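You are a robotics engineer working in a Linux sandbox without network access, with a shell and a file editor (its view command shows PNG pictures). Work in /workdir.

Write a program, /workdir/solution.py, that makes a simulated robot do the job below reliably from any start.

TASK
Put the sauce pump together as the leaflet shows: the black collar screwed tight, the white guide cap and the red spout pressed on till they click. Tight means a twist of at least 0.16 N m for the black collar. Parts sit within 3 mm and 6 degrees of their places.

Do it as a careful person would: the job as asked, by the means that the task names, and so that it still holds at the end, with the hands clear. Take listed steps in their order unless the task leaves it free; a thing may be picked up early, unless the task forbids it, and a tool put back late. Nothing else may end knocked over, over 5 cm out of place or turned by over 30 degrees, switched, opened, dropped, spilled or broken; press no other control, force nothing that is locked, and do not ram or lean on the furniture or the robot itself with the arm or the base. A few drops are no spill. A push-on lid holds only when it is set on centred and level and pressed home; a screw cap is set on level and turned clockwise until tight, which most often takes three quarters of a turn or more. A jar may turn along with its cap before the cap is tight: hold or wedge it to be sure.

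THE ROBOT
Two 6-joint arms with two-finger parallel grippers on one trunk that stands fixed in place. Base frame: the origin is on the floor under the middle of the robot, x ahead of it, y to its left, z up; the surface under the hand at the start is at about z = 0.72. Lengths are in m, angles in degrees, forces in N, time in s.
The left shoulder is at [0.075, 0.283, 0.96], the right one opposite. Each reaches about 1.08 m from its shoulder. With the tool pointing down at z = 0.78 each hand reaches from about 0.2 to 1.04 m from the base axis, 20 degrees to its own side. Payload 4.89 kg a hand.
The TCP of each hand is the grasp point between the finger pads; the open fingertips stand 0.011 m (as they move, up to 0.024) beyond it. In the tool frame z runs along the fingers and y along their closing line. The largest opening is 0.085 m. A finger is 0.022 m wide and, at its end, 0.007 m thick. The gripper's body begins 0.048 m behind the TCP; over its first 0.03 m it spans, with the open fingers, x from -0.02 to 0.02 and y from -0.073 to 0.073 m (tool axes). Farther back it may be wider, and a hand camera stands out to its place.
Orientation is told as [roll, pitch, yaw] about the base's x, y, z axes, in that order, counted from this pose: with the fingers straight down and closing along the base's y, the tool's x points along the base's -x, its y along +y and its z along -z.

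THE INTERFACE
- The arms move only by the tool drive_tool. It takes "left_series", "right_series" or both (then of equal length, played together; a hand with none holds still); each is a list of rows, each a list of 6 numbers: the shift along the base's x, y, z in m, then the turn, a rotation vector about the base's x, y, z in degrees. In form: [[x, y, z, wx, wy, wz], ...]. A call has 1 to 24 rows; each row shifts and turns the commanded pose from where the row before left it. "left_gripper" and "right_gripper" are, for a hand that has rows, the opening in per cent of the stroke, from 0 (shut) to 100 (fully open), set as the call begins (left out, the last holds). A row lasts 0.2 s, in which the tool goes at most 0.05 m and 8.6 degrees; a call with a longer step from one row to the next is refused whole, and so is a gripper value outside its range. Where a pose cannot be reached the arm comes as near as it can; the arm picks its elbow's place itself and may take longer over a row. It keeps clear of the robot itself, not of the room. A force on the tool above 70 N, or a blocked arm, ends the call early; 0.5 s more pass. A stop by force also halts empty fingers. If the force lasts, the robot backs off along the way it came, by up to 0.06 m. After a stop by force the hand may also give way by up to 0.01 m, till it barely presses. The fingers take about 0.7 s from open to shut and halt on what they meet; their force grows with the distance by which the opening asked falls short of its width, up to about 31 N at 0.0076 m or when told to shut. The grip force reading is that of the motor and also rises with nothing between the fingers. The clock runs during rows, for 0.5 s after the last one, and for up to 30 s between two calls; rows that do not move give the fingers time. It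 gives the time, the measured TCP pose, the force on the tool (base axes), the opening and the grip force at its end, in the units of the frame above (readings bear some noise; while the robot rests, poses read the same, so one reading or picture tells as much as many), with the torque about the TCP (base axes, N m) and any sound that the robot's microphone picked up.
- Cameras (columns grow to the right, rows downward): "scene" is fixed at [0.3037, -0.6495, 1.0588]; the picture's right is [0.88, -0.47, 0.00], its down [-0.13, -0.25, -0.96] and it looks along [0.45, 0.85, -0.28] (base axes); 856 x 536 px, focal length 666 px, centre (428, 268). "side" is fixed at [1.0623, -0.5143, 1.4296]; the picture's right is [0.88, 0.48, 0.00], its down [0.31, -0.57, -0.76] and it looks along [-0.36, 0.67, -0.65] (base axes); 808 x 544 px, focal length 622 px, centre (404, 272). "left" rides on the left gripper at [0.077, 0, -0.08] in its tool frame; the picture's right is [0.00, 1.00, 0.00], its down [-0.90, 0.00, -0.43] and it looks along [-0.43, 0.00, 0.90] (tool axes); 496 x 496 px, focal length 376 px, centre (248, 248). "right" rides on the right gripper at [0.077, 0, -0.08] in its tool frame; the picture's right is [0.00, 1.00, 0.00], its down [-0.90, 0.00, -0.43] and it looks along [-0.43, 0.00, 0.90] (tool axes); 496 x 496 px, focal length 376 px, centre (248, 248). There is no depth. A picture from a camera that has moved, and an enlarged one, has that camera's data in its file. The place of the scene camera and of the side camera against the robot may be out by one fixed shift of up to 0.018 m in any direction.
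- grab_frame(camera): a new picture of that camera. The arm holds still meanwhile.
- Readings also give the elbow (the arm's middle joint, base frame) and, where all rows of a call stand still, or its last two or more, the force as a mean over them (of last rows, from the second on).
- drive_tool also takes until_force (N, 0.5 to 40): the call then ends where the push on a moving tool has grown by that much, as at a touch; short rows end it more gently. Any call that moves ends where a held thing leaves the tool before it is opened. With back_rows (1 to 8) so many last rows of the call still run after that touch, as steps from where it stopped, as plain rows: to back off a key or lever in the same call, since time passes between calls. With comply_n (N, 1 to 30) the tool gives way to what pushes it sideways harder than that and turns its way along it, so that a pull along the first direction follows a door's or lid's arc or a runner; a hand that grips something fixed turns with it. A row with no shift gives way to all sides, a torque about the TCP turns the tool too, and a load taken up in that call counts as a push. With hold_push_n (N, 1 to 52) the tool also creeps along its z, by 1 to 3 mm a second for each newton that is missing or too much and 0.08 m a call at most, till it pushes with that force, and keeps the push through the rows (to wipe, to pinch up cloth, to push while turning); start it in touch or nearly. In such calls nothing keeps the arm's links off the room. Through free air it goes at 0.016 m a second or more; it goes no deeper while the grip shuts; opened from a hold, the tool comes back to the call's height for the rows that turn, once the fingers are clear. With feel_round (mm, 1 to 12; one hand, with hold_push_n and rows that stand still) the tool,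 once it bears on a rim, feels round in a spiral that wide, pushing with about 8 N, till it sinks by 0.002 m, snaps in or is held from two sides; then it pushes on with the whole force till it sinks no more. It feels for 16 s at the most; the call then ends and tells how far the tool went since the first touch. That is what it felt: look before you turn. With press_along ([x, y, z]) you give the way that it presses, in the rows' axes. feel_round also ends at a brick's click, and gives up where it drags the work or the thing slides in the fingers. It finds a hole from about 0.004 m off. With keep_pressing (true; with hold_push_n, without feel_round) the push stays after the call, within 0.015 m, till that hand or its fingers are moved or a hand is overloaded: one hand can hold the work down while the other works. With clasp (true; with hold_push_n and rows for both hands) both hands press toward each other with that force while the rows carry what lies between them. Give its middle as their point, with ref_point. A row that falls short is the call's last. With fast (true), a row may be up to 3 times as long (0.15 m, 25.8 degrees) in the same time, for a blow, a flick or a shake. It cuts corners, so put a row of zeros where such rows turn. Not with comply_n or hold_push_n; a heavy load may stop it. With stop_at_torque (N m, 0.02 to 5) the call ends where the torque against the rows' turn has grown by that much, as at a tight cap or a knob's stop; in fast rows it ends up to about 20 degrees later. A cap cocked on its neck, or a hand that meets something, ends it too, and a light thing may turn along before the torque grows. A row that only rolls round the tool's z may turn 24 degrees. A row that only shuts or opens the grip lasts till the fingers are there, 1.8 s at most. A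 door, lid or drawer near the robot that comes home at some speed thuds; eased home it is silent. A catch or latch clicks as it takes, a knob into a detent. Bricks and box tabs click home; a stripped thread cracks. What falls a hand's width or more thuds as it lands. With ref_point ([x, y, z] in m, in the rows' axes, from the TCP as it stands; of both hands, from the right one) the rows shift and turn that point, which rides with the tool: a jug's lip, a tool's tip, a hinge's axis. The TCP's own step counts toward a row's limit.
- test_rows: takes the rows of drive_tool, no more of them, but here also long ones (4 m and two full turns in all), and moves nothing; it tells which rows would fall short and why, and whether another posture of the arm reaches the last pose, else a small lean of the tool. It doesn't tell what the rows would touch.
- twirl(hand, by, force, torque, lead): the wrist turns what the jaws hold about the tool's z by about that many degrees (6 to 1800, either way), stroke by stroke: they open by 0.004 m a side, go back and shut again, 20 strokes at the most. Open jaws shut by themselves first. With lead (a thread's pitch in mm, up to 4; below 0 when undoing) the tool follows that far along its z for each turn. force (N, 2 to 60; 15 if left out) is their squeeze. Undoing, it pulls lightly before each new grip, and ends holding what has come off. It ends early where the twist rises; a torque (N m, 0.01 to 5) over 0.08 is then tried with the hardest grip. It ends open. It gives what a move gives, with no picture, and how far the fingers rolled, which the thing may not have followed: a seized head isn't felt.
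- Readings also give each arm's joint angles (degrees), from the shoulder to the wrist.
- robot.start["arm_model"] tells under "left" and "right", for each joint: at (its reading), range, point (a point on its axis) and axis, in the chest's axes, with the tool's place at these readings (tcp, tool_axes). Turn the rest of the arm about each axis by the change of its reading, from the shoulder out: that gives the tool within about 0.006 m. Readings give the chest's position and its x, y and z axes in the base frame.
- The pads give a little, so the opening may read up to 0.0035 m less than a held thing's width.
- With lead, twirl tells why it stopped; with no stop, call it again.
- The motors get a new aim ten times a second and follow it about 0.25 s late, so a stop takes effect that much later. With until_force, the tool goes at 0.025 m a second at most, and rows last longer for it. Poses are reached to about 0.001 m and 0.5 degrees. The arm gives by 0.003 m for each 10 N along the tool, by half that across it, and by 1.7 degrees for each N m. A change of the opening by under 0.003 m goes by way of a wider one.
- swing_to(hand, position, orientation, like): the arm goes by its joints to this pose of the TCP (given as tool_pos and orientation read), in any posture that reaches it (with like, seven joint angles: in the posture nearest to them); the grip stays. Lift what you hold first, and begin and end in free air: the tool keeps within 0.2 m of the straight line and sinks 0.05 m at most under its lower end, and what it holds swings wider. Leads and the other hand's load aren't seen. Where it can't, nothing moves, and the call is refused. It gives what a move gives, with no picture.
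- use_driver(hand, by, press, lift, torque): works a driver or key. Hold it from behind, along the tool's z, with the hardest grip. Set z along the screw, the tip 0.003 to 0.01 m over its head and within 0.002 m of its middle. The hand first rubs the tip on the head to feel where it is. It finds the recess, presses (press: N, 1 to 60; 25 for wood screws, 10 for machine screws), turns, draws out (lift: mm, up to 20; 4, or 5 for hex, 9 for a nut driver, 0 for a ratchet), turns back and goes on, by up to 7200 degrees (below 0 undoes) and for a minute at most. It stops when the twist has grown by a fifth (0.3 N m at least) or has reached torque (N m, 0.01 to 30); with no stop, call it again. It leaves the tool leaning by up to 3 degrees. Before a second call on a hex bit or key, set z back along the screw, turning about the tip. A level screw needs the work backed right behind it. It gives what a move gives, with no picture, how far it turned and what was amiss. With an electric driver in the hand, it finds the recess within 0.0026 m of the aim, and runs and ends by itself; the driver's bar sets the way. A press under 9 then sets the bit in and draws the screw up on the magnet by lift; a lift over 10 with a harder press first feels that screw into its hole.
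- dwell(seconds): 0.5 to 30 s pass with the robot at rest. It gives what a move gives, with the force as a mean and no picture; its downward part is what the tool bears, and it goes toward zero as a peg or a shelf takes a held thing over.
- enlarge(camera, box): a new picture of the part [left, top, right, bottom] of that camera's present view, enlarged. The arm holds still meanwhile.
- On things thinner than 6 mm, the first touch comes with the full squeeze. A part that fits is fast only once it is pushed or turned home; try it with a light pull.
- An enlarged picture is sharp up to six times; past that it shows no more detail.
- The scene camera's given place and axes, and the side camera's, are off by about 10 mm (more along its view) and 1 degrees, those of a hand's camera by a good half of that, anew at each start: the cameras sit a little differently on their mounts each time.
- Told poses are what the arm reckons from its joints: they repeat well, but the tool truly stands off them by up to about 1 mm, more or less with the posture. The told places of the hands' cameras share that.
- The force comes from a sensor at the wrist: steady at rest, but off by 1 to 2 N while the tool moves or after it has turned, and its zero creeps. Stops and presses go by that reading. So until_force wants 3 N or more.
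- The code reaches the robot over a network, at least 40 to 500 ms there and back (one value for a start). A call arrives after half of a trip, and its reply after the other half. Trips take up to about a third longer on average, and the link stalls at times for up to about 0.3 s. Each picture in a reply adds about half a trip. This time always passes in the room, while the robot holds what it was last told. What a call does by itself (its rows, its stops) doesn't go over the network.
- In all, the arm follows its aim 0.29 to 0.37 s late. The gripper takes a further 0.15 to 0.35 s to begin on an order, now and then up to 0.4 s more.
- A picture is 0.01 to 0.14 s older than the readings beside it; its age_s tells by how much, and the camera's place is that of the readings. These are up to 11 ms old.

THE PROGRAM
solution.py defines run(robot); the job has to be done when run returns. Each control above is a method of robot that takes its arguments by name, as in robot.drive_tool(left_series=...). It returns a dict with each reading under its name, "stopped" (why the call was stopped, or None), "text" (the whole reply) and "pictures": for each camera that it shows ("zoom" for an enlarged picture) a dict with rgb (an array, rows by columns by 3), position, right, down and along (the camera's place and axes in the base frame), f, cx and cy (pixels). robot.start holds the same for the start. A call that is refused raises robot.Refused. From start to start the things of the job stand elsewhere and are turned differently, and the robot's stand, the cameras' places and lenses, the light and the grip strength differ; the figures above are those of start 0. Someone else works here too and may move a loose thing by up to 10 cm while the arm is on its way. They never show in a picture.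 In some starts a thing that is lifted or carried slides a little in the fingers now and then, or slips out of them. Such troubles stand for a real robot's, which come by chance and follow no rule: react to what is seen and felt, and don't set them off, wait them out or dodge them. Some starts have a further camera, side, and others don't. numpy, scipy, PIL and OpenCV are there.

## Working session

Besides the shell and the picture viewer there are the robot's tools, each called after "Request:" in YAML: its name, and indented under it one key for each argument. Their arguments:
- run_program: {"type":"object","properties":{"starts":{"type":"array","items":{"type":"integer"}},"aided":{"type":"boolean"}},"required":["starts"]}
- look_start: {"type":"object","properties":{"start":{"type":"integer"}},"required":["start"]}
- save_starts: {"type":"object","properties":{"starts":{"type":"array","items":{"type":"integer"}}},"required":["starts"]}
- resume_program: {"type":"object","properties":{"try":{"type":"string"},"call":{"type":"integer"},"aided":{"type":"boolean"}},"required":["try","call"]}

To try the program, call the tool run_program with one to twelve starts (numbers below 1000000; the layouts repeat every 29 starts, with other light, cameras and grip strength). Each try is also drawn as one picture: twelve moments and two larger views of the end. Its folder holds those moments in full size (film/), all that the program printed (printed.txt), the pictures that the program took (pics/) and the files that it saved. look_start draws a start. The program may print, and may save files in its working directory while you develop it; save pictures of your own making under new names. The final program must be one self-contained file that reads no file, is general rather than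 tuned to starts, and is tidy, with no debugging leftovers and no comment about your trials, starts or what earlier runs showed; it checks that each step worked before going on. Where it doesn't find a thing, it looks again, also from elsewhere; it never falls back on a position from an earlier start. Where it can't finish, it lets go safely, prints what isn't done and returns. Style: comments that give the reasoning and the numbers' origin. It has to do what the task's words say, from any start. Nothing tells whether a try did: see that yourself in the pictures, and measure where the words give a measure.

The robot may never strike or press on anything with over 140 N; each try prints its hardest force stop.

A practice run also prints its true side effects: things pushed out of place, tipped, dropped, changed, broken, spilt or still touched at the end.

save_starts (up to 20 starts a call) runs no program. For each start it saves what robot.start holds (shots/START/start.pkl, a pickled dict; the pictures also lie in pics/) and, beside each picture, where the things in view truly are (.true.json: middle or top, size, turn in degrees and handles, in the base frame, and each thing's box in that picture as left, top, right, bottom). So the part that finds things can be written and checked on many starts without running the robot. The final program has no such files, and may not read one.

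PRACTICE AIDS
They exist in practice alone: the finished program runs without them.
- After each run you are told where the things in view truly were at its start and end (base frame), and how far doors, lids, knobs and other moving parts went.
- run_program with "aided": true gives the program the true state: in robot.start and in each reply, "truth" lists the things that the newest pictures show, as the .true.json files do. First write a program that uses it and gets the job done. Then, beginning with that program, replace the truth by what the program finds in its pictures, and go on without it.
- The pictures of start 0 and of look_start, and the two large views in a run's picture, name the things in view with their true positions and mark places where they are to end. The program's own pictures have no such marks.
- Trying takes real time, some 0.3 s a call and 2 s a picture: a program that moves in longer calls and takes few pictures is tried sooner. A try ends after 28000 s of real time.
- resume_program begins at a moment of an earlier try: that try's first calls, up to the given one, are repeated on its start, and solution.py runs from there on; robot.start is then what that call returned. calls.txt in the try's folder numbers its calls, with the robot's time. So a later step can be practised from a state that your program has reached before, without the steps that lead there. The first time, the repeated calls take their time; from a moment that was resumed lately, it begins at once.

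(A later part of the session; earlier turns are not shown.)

```bash
cd /workdir && cat src/e_arm.py src/f_plan.py
```

```text
# ---------------------------------------------------------------- one arm

class Trouble(Exception):
    """Something did not go as it should; the step is begun again after a new look."""


class NoWay(Trouble):
    """An arm cannot get to a pose; nothing has moved."""


class Unseen(Trouble):
    """A picture does not show a thing where it should be."""


def fingertip(opening):
    """How far the fingertips stand beyond the TCP: they swing on 57.5 mm links, from 11 mm to 24 mm."""
    return np.sqrt(0.0575 ** 2 - (opening / 2 - 0.0057) ** 2) - 0.0327


def fingers(opening):
    """The fingers as they stand in the hand camera's way: (shape, pose in the tool frame) each."""
    w, tip = opening / 2, fingertip(opening)
    finger = Shape([Box((-x, w + y0, tip - z0), (x, w + y1, tip - z1))
                    for x, y0, y1, z0, z1 in ((0.0095, 0.002, 0.006, 0.0015, 0.04), (0.008, 0.005, 0.013, 0.012, 0.04),
                                              (0.012, 0.003, 0.032, 0.035, 0.08))])
    return [(finger, frame(turn(UP, angle))) for angle in (0, 180)]


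def hand_balls(opening, closing=None):
    """The hand as balls (x, y, z, radius) in the tool frame, with what it sweeps in closing.

    The sizes are those of the robot's description, and of pictures of the hand where that gives none."""
    closing = opening if closing is None else closing
    w, tip = opening / 2, fingertip(closing)
    half = [(x, y, tip - back, 0) for x in (-0.011, -0.004, 0.004, 0.011)
            for y in (closing / 2 + 0.002, w + 0.007) for back in (0, 0.006, 0.013, 0.022, 0.034)]
    half += [(x, w + 0.002, tip, 0) for x in (-0.011, 0, 0.011)]
    for s in (-1, 1):
        half += [(s * 0.003, w + 0.008, tip - 0.018, 0.005), (s * 0.002, w + 0.009, tip - 0.03, 0.007),
                 (s * 0.01, w + 0.008, tip - 0.045, 0.008), (s * 0.004, w + 0.024, tip - 0.051, 0.01),
                 (s * 0.006, 0.051 + 0.2 * w, -0.07, 0.014)]
    half += [(x, y, z, 0.006) for x in (-0.0135, 0, 0.0135)         # the link that the finger swings on
             for y, z in np.linspace((closing / 2 + 0.0075, tip - 0.0445), (0.0132, -0.0772), 5)[:3]]
    half += [(0, 0.015, -0.068, 0.02), (0, 0.035, -0.08, 0.02), (0, 0.052 + 0.2 * w, -0.084, 0.012)]
    half += [(-0.044, 0.009, back, 0.02) for back in (-0.094, -0.114)]      # a box opposite the camera
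    body = [(0, 0, -0.115, 0.043), (0, 0, -0.15, 0.045), (0, 0, -0.19, 0.05), (0, 0, -0.24, 0.06),
            (0.05, 0, -0.115, 0.025), (0.08, 0, -0.09, 0.027)]
    return np.vstack([half, np.multiply(half, (1, -1, 1, 1)), body])


def hand_solids(opening, tool):
    """The same hand as solids, with room for its fingers to open a little."""
    w, tip = opening / 2, fingertip(opening)
    return ([Box((-0.011, s * w, tip), (0.011, s * (w + 0.012), tip - 0.04), tool) for s in (-1, 1)]
            + [Box((-0.018, -w - 0.038, tip - 0.037), (0.018, w + 0.038, -0.1), tool),
               Box((-0.021, -0.073, -0.048), (0.021, 0.073, -0.1), tool),
               Box((-0.065, -0.03, -0.062), (0.108, 0.03, -0.14), tool), Tube(0.06, -0.26, -0.075, at=tool)])


def placed(poses, balls):
    """Balls given in the tool frame, at each of these tool poses."""
    centres = balls[:, :3] @ np.swapaxes(poses[..., :3, :3], -1, -2) + poses[..., None, :3, 3]
    return np.concatenate([centres, np.broadcast_to(balls[:, 3:], centres.shape[:-1] + (1,))], -1)


def between(a, b, share):
    return stepped(a, difference(a, b) * share)


def straight(a, b, step=0.045):
    """Poses from a (left out) to b, a row apart: at most this step and 8 degrees (a row may have 0.05 and 8.6)."""
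    row = difference(a, b)
    count = int(np.ceil(max(np.linalg.norm(row[:3]) / step, np.linalg.norm(row[3:]) / 8, 0.1)))
    return [between(a, b, share) for share in np.arange(1, count + 1) / count]


def through(stations, step=0.045):
    return [pose for a, b in zip(stations, stations[1:]) for pose in straight(a, b, step)]


class Arm:
    def __init__(self, robot, hand):
        self.robot, self.hand = robot, hand
        self.kinematics = Kinematics(robot.start, hand)
        self.mount, self.mount_share = MOUNT, 0.0
        self.told = []          # how far from MOUNT each picture has told the camera to be
        self.load = None        # the name of the part in the fingers
        self.held = None        # and its pose in the tool frame
        self.heard = ""         # the sounds since this was last cleared
        self.note(robot.start)
        self.aim = self.pose    # the commanded pose

    def note(self, reply):
        def read(key):
            return np.array(reply[f"{self.hand}_{key}"])

        axes = Rotation.from_euler("xyz", read("orientation"), degrees=True).as_matrix() @ TOOL_DOWN
        self.pose = frame(axes, read("tool_pos"))
        self.joints = read("joint angles")[Kinematics.JOINTS]
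        self.opening, self.force, self.torque = float(read("opening")), read("ft_force"), read("torque")
        self.heard += str(reply.get("heard") or "")
        return reply

    def call(self, control, **arguments):
        try:
            return self.note(getattr(self.robot, control)(**arguments))
        except self.robot.Refused as refusal:
            self.aim = self.pose
            raise Trouble(f"{control} was refused: {refusal}") from refusal

    def follow(self, poses, opening=None, **options):
        """Goes through poses a row apart. Tells whether a stop came that was asked for; others are trouble."""
        if opening is not None:
            options[f"{self.hand}_gripper"] = float(np.clip(opening / 0.085, 0, 1) * 100)
        for first in range(0, len(poses), 24):
            way = [self.aim] + poses[first:first + 24]
            options[f"{self.hand}_series"] = [difference(a, b).tolist() for a, b in zip(way, way[1:])]
            stopped = self.call("drive_tool", **options)["stopped"]
            # Rows count from the commanded pose, about which the joints stick and slip by half a
            # millimetre. Taking over only a fifth of each miss keeps that scatter out of the next move.
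            miss = difference(way[-1], self.pose)
            lost = stopped or np.linalg.norm(miss[:3]) > 0.002 or np.linalg.norm(miss[3:]) > 0.5
            self.aim = self.pose if lost else between(way[-1], self.pose, 0.2)
            if self.load and (self.opening < STEPS[self.load].width - 0.005 or "left the tool" in str(stopped)):
                name, self.load = self.load, None
                raise Trouble(f"the {name} slipped out of the fingers")
            if stopped and "as was asked" in stopped:
                return True
            if stopped:
                raise Trouble(f"the {self.hand} hand stopped: {stopped}")
        return False

    def move(self, goal, step=0.045, **options):
        return self.follow(straight(self.aim, goal, step), **options)

    def lift(self, way, step=0.015):
        self.move(shifted(self.aim, UP * way), step)

    def touch(self, goal, force=5, step=0.005, opening=None):
        """Goes slowly to the goal, and tells whether it met something on the way."""
        return self.move(goal, step, until_force=force, opening=opening)

    def open_to(self, opening):
        self.follow([self.aim], opening)

    def release(self, opening):
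        self.load = None
        self.open_to(opening)

    def twirl(self, degrees):
        """Screws the held collar; tells how far the fingers rolled and whether it got tight. It ends open."""
        self.load = None
        reply = self.call("twirl", hand=self.hand, by=degrees, force=25, torque=TIGHT, lead=THREAD_PITCH)
        self.aim = self.pose
        return abs(reply.get("fingers rolled", 0)), "torque asked for" in (reply["stopped"] or "")

    def preview(self, tool):
        """The camera as it would stand with the tool at this pose."""
        load = [(SHAPES[self.load], self.held)] if self.load else []
        return Camera(tool, self.mount, fingers(self.opening) + load)

    def view(self, picture, blockers):
        # A picture's own place is taken when the arm has settled, so it is better than the last reading.
        self.told.append(difference(MOUNT, inverse(self.pose) @ told_pose(picture)))
        return View(picture, self.mount, blockers, stepped(MOUNT, np.median(self.told, 0)))

    def look(self, around=None, margin=0.012):
        """A view of the hand's camera: all of it, or enlarged around some points."""
        blockers = fingers(self.opening)
        if around is None:
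            blockers += [(SHAPES[self.load], self.held)] if self.load else []
            return self.view(self.robot.grab_frame(camera=self.hand)["pictures"][self.hand], blockers)
        p = apply(inverse(self.pose @ self.mount), around)
        depth = np.maximum(p[:, 2:], 0.03)
        uv = np.clip(PICTURE / 2 + FOCAL * p[:, :2] / depth, 0, PICTURE)
        # An enlarged picture is sharp down to a sixth of the whole.
        side = int(np.clip(np.ptp(uv, axis=0).max() + 2 * FOCAL * margin / depth.mean(), PICTURE / 6 + 1, PICTURE))
        left, top = (int(x) for x in np.clip((uv.max(0) + uv.min(0) - side) / 2, 0, PICTURE - side))
        reply = self.robot.enlarge(camera=self.hand, box=[left, top, left + side, top + side])
        return self.view(reply["pictures"]["zoom"], blockers)

    def calibrate(self):
        """Finds the camera's true place on the hand from the wide open fingers; keeps the surest result."""
        half = PICTURE // 2
        replies = [self.robot.enlarge(camera=self.hand, box=[left, half, left + half, PICTURE]) for left in (0, half)]
        mount, share = measure_mount([self.view(reply["pictures"]["zoom"], ()) for reply in replies])
        if share > self.mount_share:
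            self.mount, self.mount_share = mount, share

    def facing(self, position, lean=0, roll=0):
        """The tool pose at this position that leans away from the shoulder, with the camera rolled from that side."""
        outward = turn(UP, bearing(np.array(position) - self.kinematics.base))
        return frame(outward @ turn([0, 1, 0], -lean) @ turn(UP, roll) @ TOOL_DOWN, position)

    def joint_points(self, joints):
        """Where the shoulder, the elbow and the wrist's joints are (n by 5 by 3)."""
        moved = self.kinematics.link_poses(joints)[:, 1:]
        return np.einsum("njab,jb->nja", moved[..., :3, :3], self.kinematics.points[1:]) + moved[..., :3, 3]

    def balls(self, poses, joints, hand):
        """The hand's balls at these tool poses, with more for the wrist and the forearm."""
        p = self.joint_points(joints)
        centres = np.stack([p[:, 2], p[:, 3], 0.25 * p[:, 1] + 0.75 * p[:, 2], 0.5 * p[:, 1] + 0.5 * p[:, 2]], 1)
        return np.concatenate([placed(poses, hand), np.dstack([centres, np.full(centres.shape[:2], 0.065)])], 1)

    def body(self, pose):
        """The arm and its load with the tool at this pose, for the other arm to keep clear of: (shape, pose) each."""
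        p = self.joint_points(self.kinematics.solve(pose))[0]
        links = [Tube(0.08, -0.03, np.linalg.norm(b - a) + 0.03, at=frame(align(UP, b - a), a))
                 for a, b in zip(p, p[1:])]
        load = [(SHAPES[self.load], pose @ self.held)] if self.load else []
        return [(Shape(links + hand_solids(self.opening, pose)), np.eye(4))] + load


# ---------------------------------------------------------------- planning

TRUNK = (Shape([Box((-0.3, -0.3, 0), (0.17, 0.3, 1.05))]), np.eye(4))
OVER_PARTS = TABLE + 0.15       # the tallest loose part, the barrel on a board, reaches 0.134
ROOM = 0.015                    # how far the arm keeps from things in passing
HOVER = 0.06                    # how far back from a part the hand stands to look at it
TURNS = np.arange(0, 360, 15)


def clearance(balls, things):
    """The least gap between each set of balls (... by n by 4) and the table or the things, (shape, pose) each."""
    centres, radii = balls[..., :3], balls[..., 3]
    gaps = centres[..., 2] - TABLE - radii
    for shape, pose in things:
        near = np.linalg.norm(centres - apply(pose, shape.middle), axis=-1) - radii < shape.extent + 0.03
        if near.any():
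            gaps[near] = np.minimum(gaps[near], shape.distance(apply(inverse(pose), centres[near])) - radii[near])
    return gaps.min(-1)


def gap(shape, pose, other, other_pose):
    """The gap between two things, taken from the corners of each to the other."""
    relative = inverse(pose) @ other_pose
    return min(shape.distance(apply(relative, other.corners)).min(),
               other.distance(apply(inverse(relative), shape.corners)).min())


def as_balls(points):
    return np.c_[points, np.zeros(len(points))]


def load_balls(name, held):
    """A held part as balls in the tool frame."""
    shape = SHAPES[name]
    step = max(0.006, shape.extent / 8)
    points = shape.middle + lattice(step, *np.ptp(shape.corners, axis=0) / 2)
    return as_balls(apply(held, np.vstack([points[shape.distance(points) < step / 2], shape.corners])))


def route(arm, goal, things, opening):
    """Poses from where the arm is to the goal: up, across by its joints, and down, clear of the things."""
    kinematics = arm.kinematics
    hand = hand_balls(max(opening, arm.opening), min(opening, arm.opening))
    if arm.load:
        hand = np.vstack([hand, load_balls(arm.load, arm.held)])

    def lowest(poses):
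        balls = placed(poses, hand)
        return (balls[..., 2] - balls[..., 3]).min(-1)

    def gaps_along(stations):
        """The clearance every 12 mm of the way; none at all if the arm cannot go it."""
        poses = np.array(stations[:1] + through(stations, 0.012))
        joints = kinematics.solve(poses)
        if kinematics.margin(joints[1:]).min() < 0 or np.abs(np.diff(joints, axis=0)).max() > 30:
            return np.array([0, -np.inf])
        return clearance(arm.balls(poses, np.nan_to_num(joints), hand), things)

    def raised(pose, level):
        """The end of the roomiest way up to this level: it slants near tall things and at the end of the reach."""
        rise, best = max(0.001, level - lowest(pose)), (np.inf, None)
        for slant, angle in [(0, 0)] + [(slant, angle) for slant in (0.2, 0.5, 1) for angle in range(0, 360, 45)]:
            if best[0] > slant / 5:
                end = shifted(pose, rise * (UP + slant * heading(angle)))
                gaps = gaps_along([pose, end])
                cost = slant / 5 + np.sum((np.maximum(ROOM - gaps[1:], 0) / ROOM) ** 2)
                if gaps.min() > min(gaps[0] - 0.0015, 0.003) and gaps[-1] > ROOM and cost < best[0]:
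                    best = cost, end
        return best[1]

    # A short way may go straight, if it comes no nearer to anything than its ends are.
    gaps = gaps_along([arm.pose, goal])
    if apart(arm.pose, goal) < 0.15 and gaps.min() > min(gaps[0] - 0.002, gaps[-1] - 0.002, ROOM):
        return straight(arm.pose, goal)
    for level in OVER_PARTS + np.arange(0, 0.3, 0.03):
        a, b = raised(arm.pose, level), raised(goal, level)
        if a is not None and b is not None:
            fine = kinematics.forward(np.linspace(*kinematics.solve([a, b]), 200))
            rows = np.array([difference(p, q) for p, q in zip(fine, fine[1:])]).reshape(-1, 2, 3)
            used = np.cumsum((np.linalg.norm(rows, axis=2) / (0.04, 7.2)).max(1))       # in whole rows
            across = [a] + list(fine[1:-1][np.diff(np.floor(used)) > 0]) + [b]
            if lowest(fine).min() > OVER_PARTS - 0.01 and gaps_along(across).min() > ROOM:
                return through([arm.pose] + across + [goal])
    raise NoWay(f"the {arm.hand} arm has no free way")


def holds(name, tilt):
    """The ways to hold a part that is tipped by so many degrees, best first.

    Each is a cost, whether it serves for fitting, and the part's pose in the tool frame."""
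    step, lying, found = STEPS[name], 45 < tilt < 135, []
    flips = (0, 180) if lying else (180 * (tilt > 90),)
    for flip, height, lean in itertools.product(flips, step.grips, (0, -15, 15, -30, 30, -45, 45, -60, 60, -90, 90)):
        # The depth is how far the fingertips reach past the place of the grip; the deeper, the firmer.
        for depth in (0.014, 0.01, 0.0075, 0.0055, 0.004) + (0.0025,) * (abs(lean) >= 30):
            # A leaning hand reaches a low part only with the lower corner of its pads.
            aside = min(0, depth - 0.011) * (abs(lean) < 90) if lying else 1.5 * max(0, 0.0075 - depth)
            contact = frame(turn([0, 1, 0], lean + flip) @ TOOL_DOWN,
                            (np.sign(lean) * aside, 0, fingertip(step.width) - depth))
            fits = height == step.grips[0] and abs(lean) <= step.lean and not flip
            found.append((abs(lean) / 15 + 150 * (0.014 - depth), fits, contact @ frame(origin=-UP * height)))
    return sorted(found, key=lambda hold: hold[0])


def back_off(tool, way):
    return tool @ frame(origin=(0, 0, -way))


def spun(pose, degrees):
    """The pose turned about its own z by each of these angles."""
    return np.array([pose @ frame(turn(UP, angle)) for angle in degrees])


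def rate(arm, tools, shifts, hand, things, reserve=1.0):
    """The cost of each tool pose, infinite if it cannot be had, and its joints.

    shifts (k by 3, or such a set for each pose) lead to other poses on the way there, which have to be
    free too. The reserve is for what may yet turn out differently."""
    poses = np.repeat(tools[:, None], np.shape(shifts)[-2] + 1, 1)
    poses[:, 1:, :3, 3] += shifts
    joints = arm.kinematics.solve(poses).reshape(len(tools), -1, 6)
    margin = arm.kinematics.margin(joints.reshape(-1, 6)).reshape(len(tools), -1).min(1)
    costs, able = np.full(len(tools), np.inf), margin > 3 * reserve
    if able.any():
        balls = arm.balls(poses[able].reshape(-1, 4, 4), joints[able].reshape(-1, 6), hand)
        gaps = clearance(balls, things).reshape(able.sum(), -1)
        # The fingertips may end just over the surface; on the way there, 6 mm all round is ample.
        crowding = 600 * np.maximum(0.006 - gaps[:, 1:].min(1), 0)
        costs[able] = np.where(gaps.min(1) > 0.0012 * reserve, crowding + np.maximum(20 - margin[able], 0) / 10, np.inf)
    return costs, np.nan_to_num(joints[:, 0])


def grips_well(name, tools, pose, hand):
    """At which tool poses the hand meets nothing on a part that is wider than the place where the pads grip it."""
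    width = STEPS[name].width
    pad = as_balls(lattice(0.0022, 0.011, 0, 0.018) + (0, width / 2 + 0.002, fingertip(width) - 0.018))
    return clearance(placed(tools, np.vstack([hand, pad, pad * (1, -1, 1, 1)])), [(SHAPES[name], pose)]) > 0.0008


def approach(tools):
    """The shifts from tool poses back along the fingers, and a little up."""
    shifts = -tools[:, None, :3, 2] * np.array([0.004, 0.015, 0.035, HOVER, 0])[:, None]
    shifts[:, -1] = UP * 0.02
    return shifts


def rate_picks(arm, name, tools, pose, spare, things):
    """Rates tool poses for gripping a part, coming along the fingers with them this much wider than it."""
    hand = hand_balls(STEPS[name].width + spare, STEPS[name].width)
    costs, joints = rate(arm, tools, approach(tools), hand, things)
    if np.isfinite(costs).any():
        costs[~grips_well(name, tools, pose, hand)] = np.inf
    return costs, joints


def takings(name, held):
    """Where, in the tool frame of the hand that holds a part, the other one can take it so as to stand it up."""
    width, giver, found = STEPS[name].width, frame(origin=2 * UP), []       # anywhere well over the table
    hand, in_the_way = hand_balls(width + 0.016, width), [(Shape(hand_solids(width, giver)), np.eye(4))]
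    for cost, _, hold in holds(name, 0):
        if cost < 3.6 and not fall(name, hold) and len(found) < 6:
            tools = spun(giver @ held, TURNS + (0 if STEPS[name].period else bearing(held[0, :3]))) @ inverse(hold)
            gaps = np.min([clearance(placed(back_off(tools, way), hand), in_the_way) for way in (0, 0.015, 0.035)], 0)
            gaps *= grips_well(name, tools, giver @ held, hand)
            # The two arms may disagree by 2 mm.
            found += [inverse(giver) @ tools[k] for k in np.argsort(-gaps)[:2] if gaps[k] > 0.004]
    return found


def fall(name, held, axes=np.eye(3)):
    """How far a part has to fall that is set down with these axes, because the hand meets the table first."""
    balls = placed(resting(name, axes) @ inverse(held), hand_balls(STEPS[name].width + 0.01, STEPS[name].width))
    return max(0.0013 - (balls[:, 2] - balls[:, 3]).min(), 0)


def can_stand(name, held, slack=0.0):
    """Whether a part can be stood up from this grip. A squat one may fall a little; a tall one would topple."""
    _, width, height = np.ptp(SHAPES[name].corners, axis=0)
    return fall(name, held) <= 0.0105 * (height < width) + slack        # the ring needs 10 mm from a leaning hand


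def rate_places(arm, name, tools, rise, things, reserve=1.0):
    """Rates tool poses for letting go of a part, coming straight down from this far above."""
    width = STEPS[name].width
    shifts = np.outer([0.004, 0.02, rise / 2, rise], UP)
    return rate(arm, tools, shifts, hand_balls(width + 0.01, width), things, reserve)


def effort(a, b):
    """The cost of going from one set of joints to another. A cost of 1 is as bad as a lean of 15 degrees."""
    return np.abs(a - b).max(-1) / 240
```

```bash
cd /workdir && cat src/g_scene.py
```

```text
# ---------------------------------------------------------------- finding things

CELL = 0.004        # half the radius of the smallest part. The chart covers what the arms can reach.
CELLS = np.stack(np.meshgrid(np.arange(0.2, 1.3, CELL), np.arange(-0.55, 0.8, CELL), indexing="ij"), -1)


def coloured(name, *colours):
    return [(colour, solid) for colour, solid in zip(colours, SHAPES[name].solids) if colour]


# Which colour shows where on each thing, in the order of the search: large and gaudy things come
# first, and what has been found is left out of the pictures in which the rest is sought.
COLOURS = {
    "leaflet": [(colour, Box((-0.2105, 0, -0.003), (0.2105, 0.15, 0), LEAFLET_SLOPE))      # its top is seldom in view
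                for colour in ("print", "pale")],
    "parts board": coloured("parts board", "green"),
    "lid board": coloured("lid board", "green"),
    "pot": [("grey", Box((-0.058, -0.058, 0.1), (0.058, 0.058, 0.105))),
            ("dark", Box((0.07, -0.07, 0.004), (0.146, 0.07, 0.008)))],
    "lid": coloured("lid", "grey"),
    "spout": coloured("spout", "red", None, "red"),
    "cup": coloured("cup", "red"),
    "ring": coloured("ring", "yellow"),
    "piston": coloured("piston", "blue", "grey") + coloured("piston", "blue"),
    "barrel": coloured("barrel", "pale"),
    "collar": coloured("collar", "dark"),
    "cap": coloured("cap", "pale"),
    "spring": coloured("spring", "grey"),
    "ball": coloured("ball", "grey"),
}


def cell(point):
    return tuple(np.clip(np.round((point[:2] - CELLS[0, 0]) / CELL), 0, np.subtract(CELLS.shape[:2], 1)).astype(int))


def paint(chart, points, value):
    """Fills the outline of these points, as seen from above, on a chart of the table."""
    cells = np.round((points[:, :2] - CELLS[0, 0]) / CELL).astype(np.int32)
    cv2.fillConvexPoly(chart, cv2.convexHull(np.ascontiguousarray(cells[:, ::-1])), value)


def height_map(things):
    """A chart of how high the things reach over the table."""
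    tops = np.zeros(CELLS.shape[:2], np.float32)
    solids = [apply(pose, solid.corners()) for shape, pose in things for solid in shape.solids]
    for corners in sorted(solids, key=lambda corners: corners[:, 2].max()):
        paint(tops, corners, float(corners[:, 2].max() - TABLE))
    return tops


def colour_maps(views):
    """For the views of one camera: how much each pixel has of each colour, from 0 to 255."""
    def ramp(x, none, full):
        return np.clip((x - none) / (full - none), 0, 1)

    logs = np.log(np.array([cv2.GaussianBlur(view.rgb, (0, 0), 0.8) for view in views], np.float32) + 8)
    logs[..., ::2] -= logs[..., 1:2]
    # The green of the boards takes out the camera's cast and gain. The limits lie midway between
    # the log ratios of red and of blue to green that the things have under neutral light.
    board_green = np.array([-0.35, 0, -0.16], np.float32)
    greens = logs[(logs[..., 0] < -0.2) & (logs[..., 2] < 0)]
    logs -= np.median(greens, 0) - board_green if len(greens) > 1000 else [0, np.median(logs[..., 1]), 0]
    maps = []
    for red, light, blue in np.moveaxis(logs, -1, 1):
        grey = ramp(np.hypot(red - 0.01, blue + 0.02), 0.2, 0.1)
        lines = cv2.blur(ramp(np.abs(cv2.Laplacian(light, -1)), 0.03, 0.1), (25, 25))
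        shares = {"grey": grey,
                  "dark": grey * ramp(light, -0.15, -0.45),
                  "pale": grey * ramp(light, -0.45, -0.15),
                  "print": ramp(lines, 0.02, 0.1) * cv2.blur(grey, (7, 7)),
                  "red": ramp(red, 0.35, 0.55),
                  "yellow": ramp(-blue, 0.45, 0.6) * ramp(red, 0.5, 0.4),
                  "blue": ramp(blue - red, 0.35, 0.5),
                  "green": ramp(np.hypot(red + 0.35, blue + 0.16), 0.22, 0.12),
                  "wood": ramp(np.hypot(red - 0.16, blue + 0.3), 0.17, 0.1)}
        maps.append({colour: (255 * share).astype(np.uint8) for colour, share in shares.items()})
    return maps


def postures(name, upset, step=10):
    """The ways in which a thing can rest, each with the turns, a step apart, that make it look different."""
    if name not in STEPS:
        return [(frame(turn(UP, angle)), np.arange(0, 180, 5)) for angle in (0, 180)]
    return [(pose, np.arange(0, 360 if abs(pose[2, 2]) < 0.5 else STEPS[name].period or 1, step))
            for pose in rests(name)[:None if upset else 1]]


def freedom_of(name):
    """How far off a first estimate of a loose part may be. It may lean on a board's edge."""
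    tilt = 0 if name == "ball" else 9
    return [0.01, 0.01, 0.004, tilt, tilt, 5 if STEPS[name].period else 0]


def template(name, pose):
    """Points in a thing, which should show its colours, and beside it, which should not: (colour, weight, points)."""
    shape, random, found = SHAPES[name], np.random.default_rng(0), []
    for colour, solid in COLOURS[name]:
        corners = solid.corners()
        cloud = random.uniform(corners.min(0), corners.max(0), (20000, 3))
        inside = apply(pose, cloud[solid.distance(cloud) < 0.001][:3000])
        beside = inside + random.uniform(-1, 1, inside.shape) * [1, 1, 0] * (0.012 + shape.extent / 10)
        zenith = apply(inverse(pose), pose[:3, 3] + 99 * UP)
        beside = beside[~shape.hides(apply(inverse(pose), beside - UP), zenith, 0.003)]
        weight = 1 / len(COLOURS[name])
        # The ball is told from the edge of a larger grey thing only by what is beside it.
        found += [(colour, weight, inside), (colour, -weight * (1.5 if name == "ball" else 1), beside)]
    return found


class Search:
    """Finds things in views from above: their colours suggest places, their edges decide between them."""

    LAYER = 0.006

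    def __init__(self, cameras):
        self.views = [view for views in cameras for view in views]
        self.colours = [maps for views in cameras if views for maps in colour_maps(views)]
        self.free = [np.full(view.rgb.shape[:2], 255, np.uint8) for view in self.views]
        self.known, self.charts = [], {}
        for view, free in zip(self.views, self.free):
            for shape, pose in view.blockers:
                self.cover(view, free, shape, pose, 14)
        # The table is the outline of the largest stretch of wood and boards.
        top = ndimage.binary_opening(self.chart("wood", 0) + self.chart("green", 0) > 45, iterations=2)
        labels = ndimage.label(ndimage.binary_dilation(top, iterations=4))[0] * top
        self.table = np.zeros(top.shape, np.uint8)
        if top.any():
            paint(self.table, CELLS[labels == np.argmax(np.bincount(labels[top]))], 1)
        _, size, angle = cv2.minAreaRect(CELLS[self.table > 0].astype(np.float32))
        self.back = wrap(angle + 90 * (size[0] > size[1]), 180)     # the way from its long front edge to the wall

    @staticmethod
    def cover(view, free, shape, pose, border):
        for solid in shape.solids:
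            hull = cv2.convexHull(np.clip(view.project(apply(pose, solid.corners())), -1e4, 1e4).astype(np.int32))
            cv2.fillConvexPoly(free, hull, 0)
            cv2.polylines(free, [hull], True, 0, border)

    def know(self, things):
        """Leaves these things out of the search from now on; only on the boards can others stand."""
        for shape, pose in things[len(self.known):]:
            if shape not in (SHAPES["parts board"], SHAPES["lid board"]):
                self.charts = {}
                for view, free in zip(self.views, self.free):
                    self.cover(view, free, shape, pose, 4)
        self.known = things

    def share(self, colour, sample):
        """The share of the views that see a colour at some places; sample(view, image) looks those up."""
        seen, free = (sum(sample(view, image).astype(np.float32) for view, image in zip(self.views, images))
                      for images in ([maps[colour] & free for maps, free in zip(self.colours, self.free)], self.free))
        return seen / (free + 80)       # a place that hardly any view sees counts for little

    def chart(self, colour, layer):
        """That share in per cent, for each cell at this height over the table."""
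        def from_above(view, image):
            lens = np.array([[view.f, 0, view.centre[0] - 0.5], [0, view.f, view.centre[1] - 0.5], [0, 0, 1]])
            return cv2.warpPerspective(image, lens @ inverse(view.pose)[:3] @ plane, CELLS.shape[1::-1],
                                       flags=cv2.INTER_NEAREST | cv2.WARP_INVERSE_MAP)

        if (colour, layer) not in self.charts:
            plane = np.array([[0, CELL, CELLS[0, 0, 0]], [CELL, 0, CELLS[0, 0, 1]],
                              [0, 0, TABLE + layer * self.LAYER], [0, 0, 1]])
            self.charts[colour, layer] = (100 * self.share(colour, from_above)).astype(np.int16)
        return self.charts[colour, layer]

    def room(self, leaflet):
        """The wall behind the leaflet and the smoker at the table's left end: a shape and its pose each."""
        points, back = CELLS[self.table > 0], turn(UP, self.back)
        way = max((points @ back[:2, 0]).max(), (apply(leaflet, SHAPES["leaflet"].corners) @ back[:, 0]).max())
        corner = back @ np.r_[(points @ back[:2, :2]).min(0), 0]
        return [(Shape([Box((way, -2, 0), (way + 1, 2, 3))]), frame(back)), (SMOKER, frame(back, corner))]

    def votes(self, patches, pose):
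        """For each cell, how well the colours suit a template that is shifted there from this pose."""
        score = np.zeros(CELLS.shape[:2], np.float32)
        for colour, weight, points in patches:
            total, points = np.zeros(score.shape, np.int16), points[:int(70 * abs(weight))]
            for i, j, layer in np.round(apply(pose, points) / [CELL, CELL, self.LAYER]).astype(int):
                chart = self.chart(colour, layer)[max(i, 0):i if i < 0 else None, max(j, 0):j if j < 0 else None]
                total[max(-i, 0):max(-i, 0) + chart.shape[0], max(-j, 0):max(-j, 0) + chart.shape[1]] += chart
            score += total * np.float32(weight / len(points) / 100)
        return score

    def suggest(self, name, posture, turns, count):
        """The poses in this posture that the colours speak for most, and how much."""
        shape, patches, scores, poses = SHAPES[name], template(name, posture), [], []
        tops = height_map([(thing, pose) for thing, pose in self.known if thing.middle[2] < 0.02])
        for angle in turns:
            turned = frame(turn(UP, angle), UP * 0.004 * (name in STEPS))      # on the table or on a board
            score = self.votes(patches, turned) * self.table * (name in STEPS or tops == 0)
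            for _ in range(count if len(turns) == 1 else 2):
                i, j = np.unravel_index(np.argmax(score), score.shape)
                scores.append(float(score[i, j]))
                level = (min(tops[i, j], 0.012) - 0.004) * (name in STEPS)
                poses.append(shifted(turned @ posture, np.r_[CELLS[i, j], TABLE + level]))
                cv2.circle(score, (int(j), int(i)), int(shape.extent / CELL), 0, -1)
        marks = shape.middle + np.array([UP, [name not in STEPS or STEPS[name].period == 360, 0, 0]]) * shape.extent / 2
        places = np.array([apply(pose, marks).ravel() for pose in poses])
        return [(scores[k], poses[k]) for k in best_apart(scores, places, shape.extent, count)]

    def suits(self, name, pose):
        """From 0 to 1: how well the colours suit a thing at this pose."""
        return sum(weight * self.share(colour, lambda view, image: look_up(image, view.project(points))).mean()
                   for colour, weight, points in template(name, pose))

    def find(self, name, earlier, doubts, upset):
        """The pose that a thing most likely has, or None.

        Each doubt is a place where a close look failed; upset tells whether the thing may have fallen over."""
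        shape, fits = SHAPES[name], []
        freedom = freedom_of(name) if name in STEPS else [0.02, 0.02, 0, 0, 0, 5]

        def fit(pose):
            corners = apply(pose, shape.corners)
            worth = [view.sees(corners, self.known).mean() * view.scale(pose[:3, 3]) for view in self.views]
            views = [self.views[k] for k in np.argsort(worth)[-6:] if worth[k]]
            for found, share in fit_widely(shape, pose, views, freedom, 0.006 + shape.extent / 10, self.known, 2):
                colour = self.suits(name, found)
                doubt = sum(np.linalg.norm(apply(found, shape.middle) - place) < 0.02 for place in doubts)
                if share > 0.28 and colour > 0.12:
                    fits.append((share + colour - 0.2 * doubt, found))

        if earlier is not None:
            fit(earlier)
            # Edges and colours that agree by chance add up to 0.9 for a part, and to 1.2 for a large thing.
            if fits and max(score for score, _ in fits) > (1.0 if name in STEPS else 1.25):
                return max(fits, key=lambda found: found[0])[1]
        count = 10 if name == "ball" else 4 if name in STEPS else 2     # any grey speck may be the ball
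        # The leaflet is there to be read, so it faces the table's front more or less.
        ways = [(np.eye(4), self.back - 90 + np.arange(-30, 31, 5))] if name == "leaflet" else postures(name, upset)
        hints = [hint for posture, turns in ways for hint in self.suggest(name, posture, turns, count)]
        for score, pose in hints:
            if name == "ball" or score > max(score for score, _ in hints) - 0.2 - 0.1 * len(doubts):
                fit(pose)
        if fits and name not in STEPS:      # a large thing may lie farther from its hint than one fit reaches
            fit(max(fits, key=lambda found: found[0])[1])
        return max(fits, key=lambda found: found[0])[1] if fits else None
```

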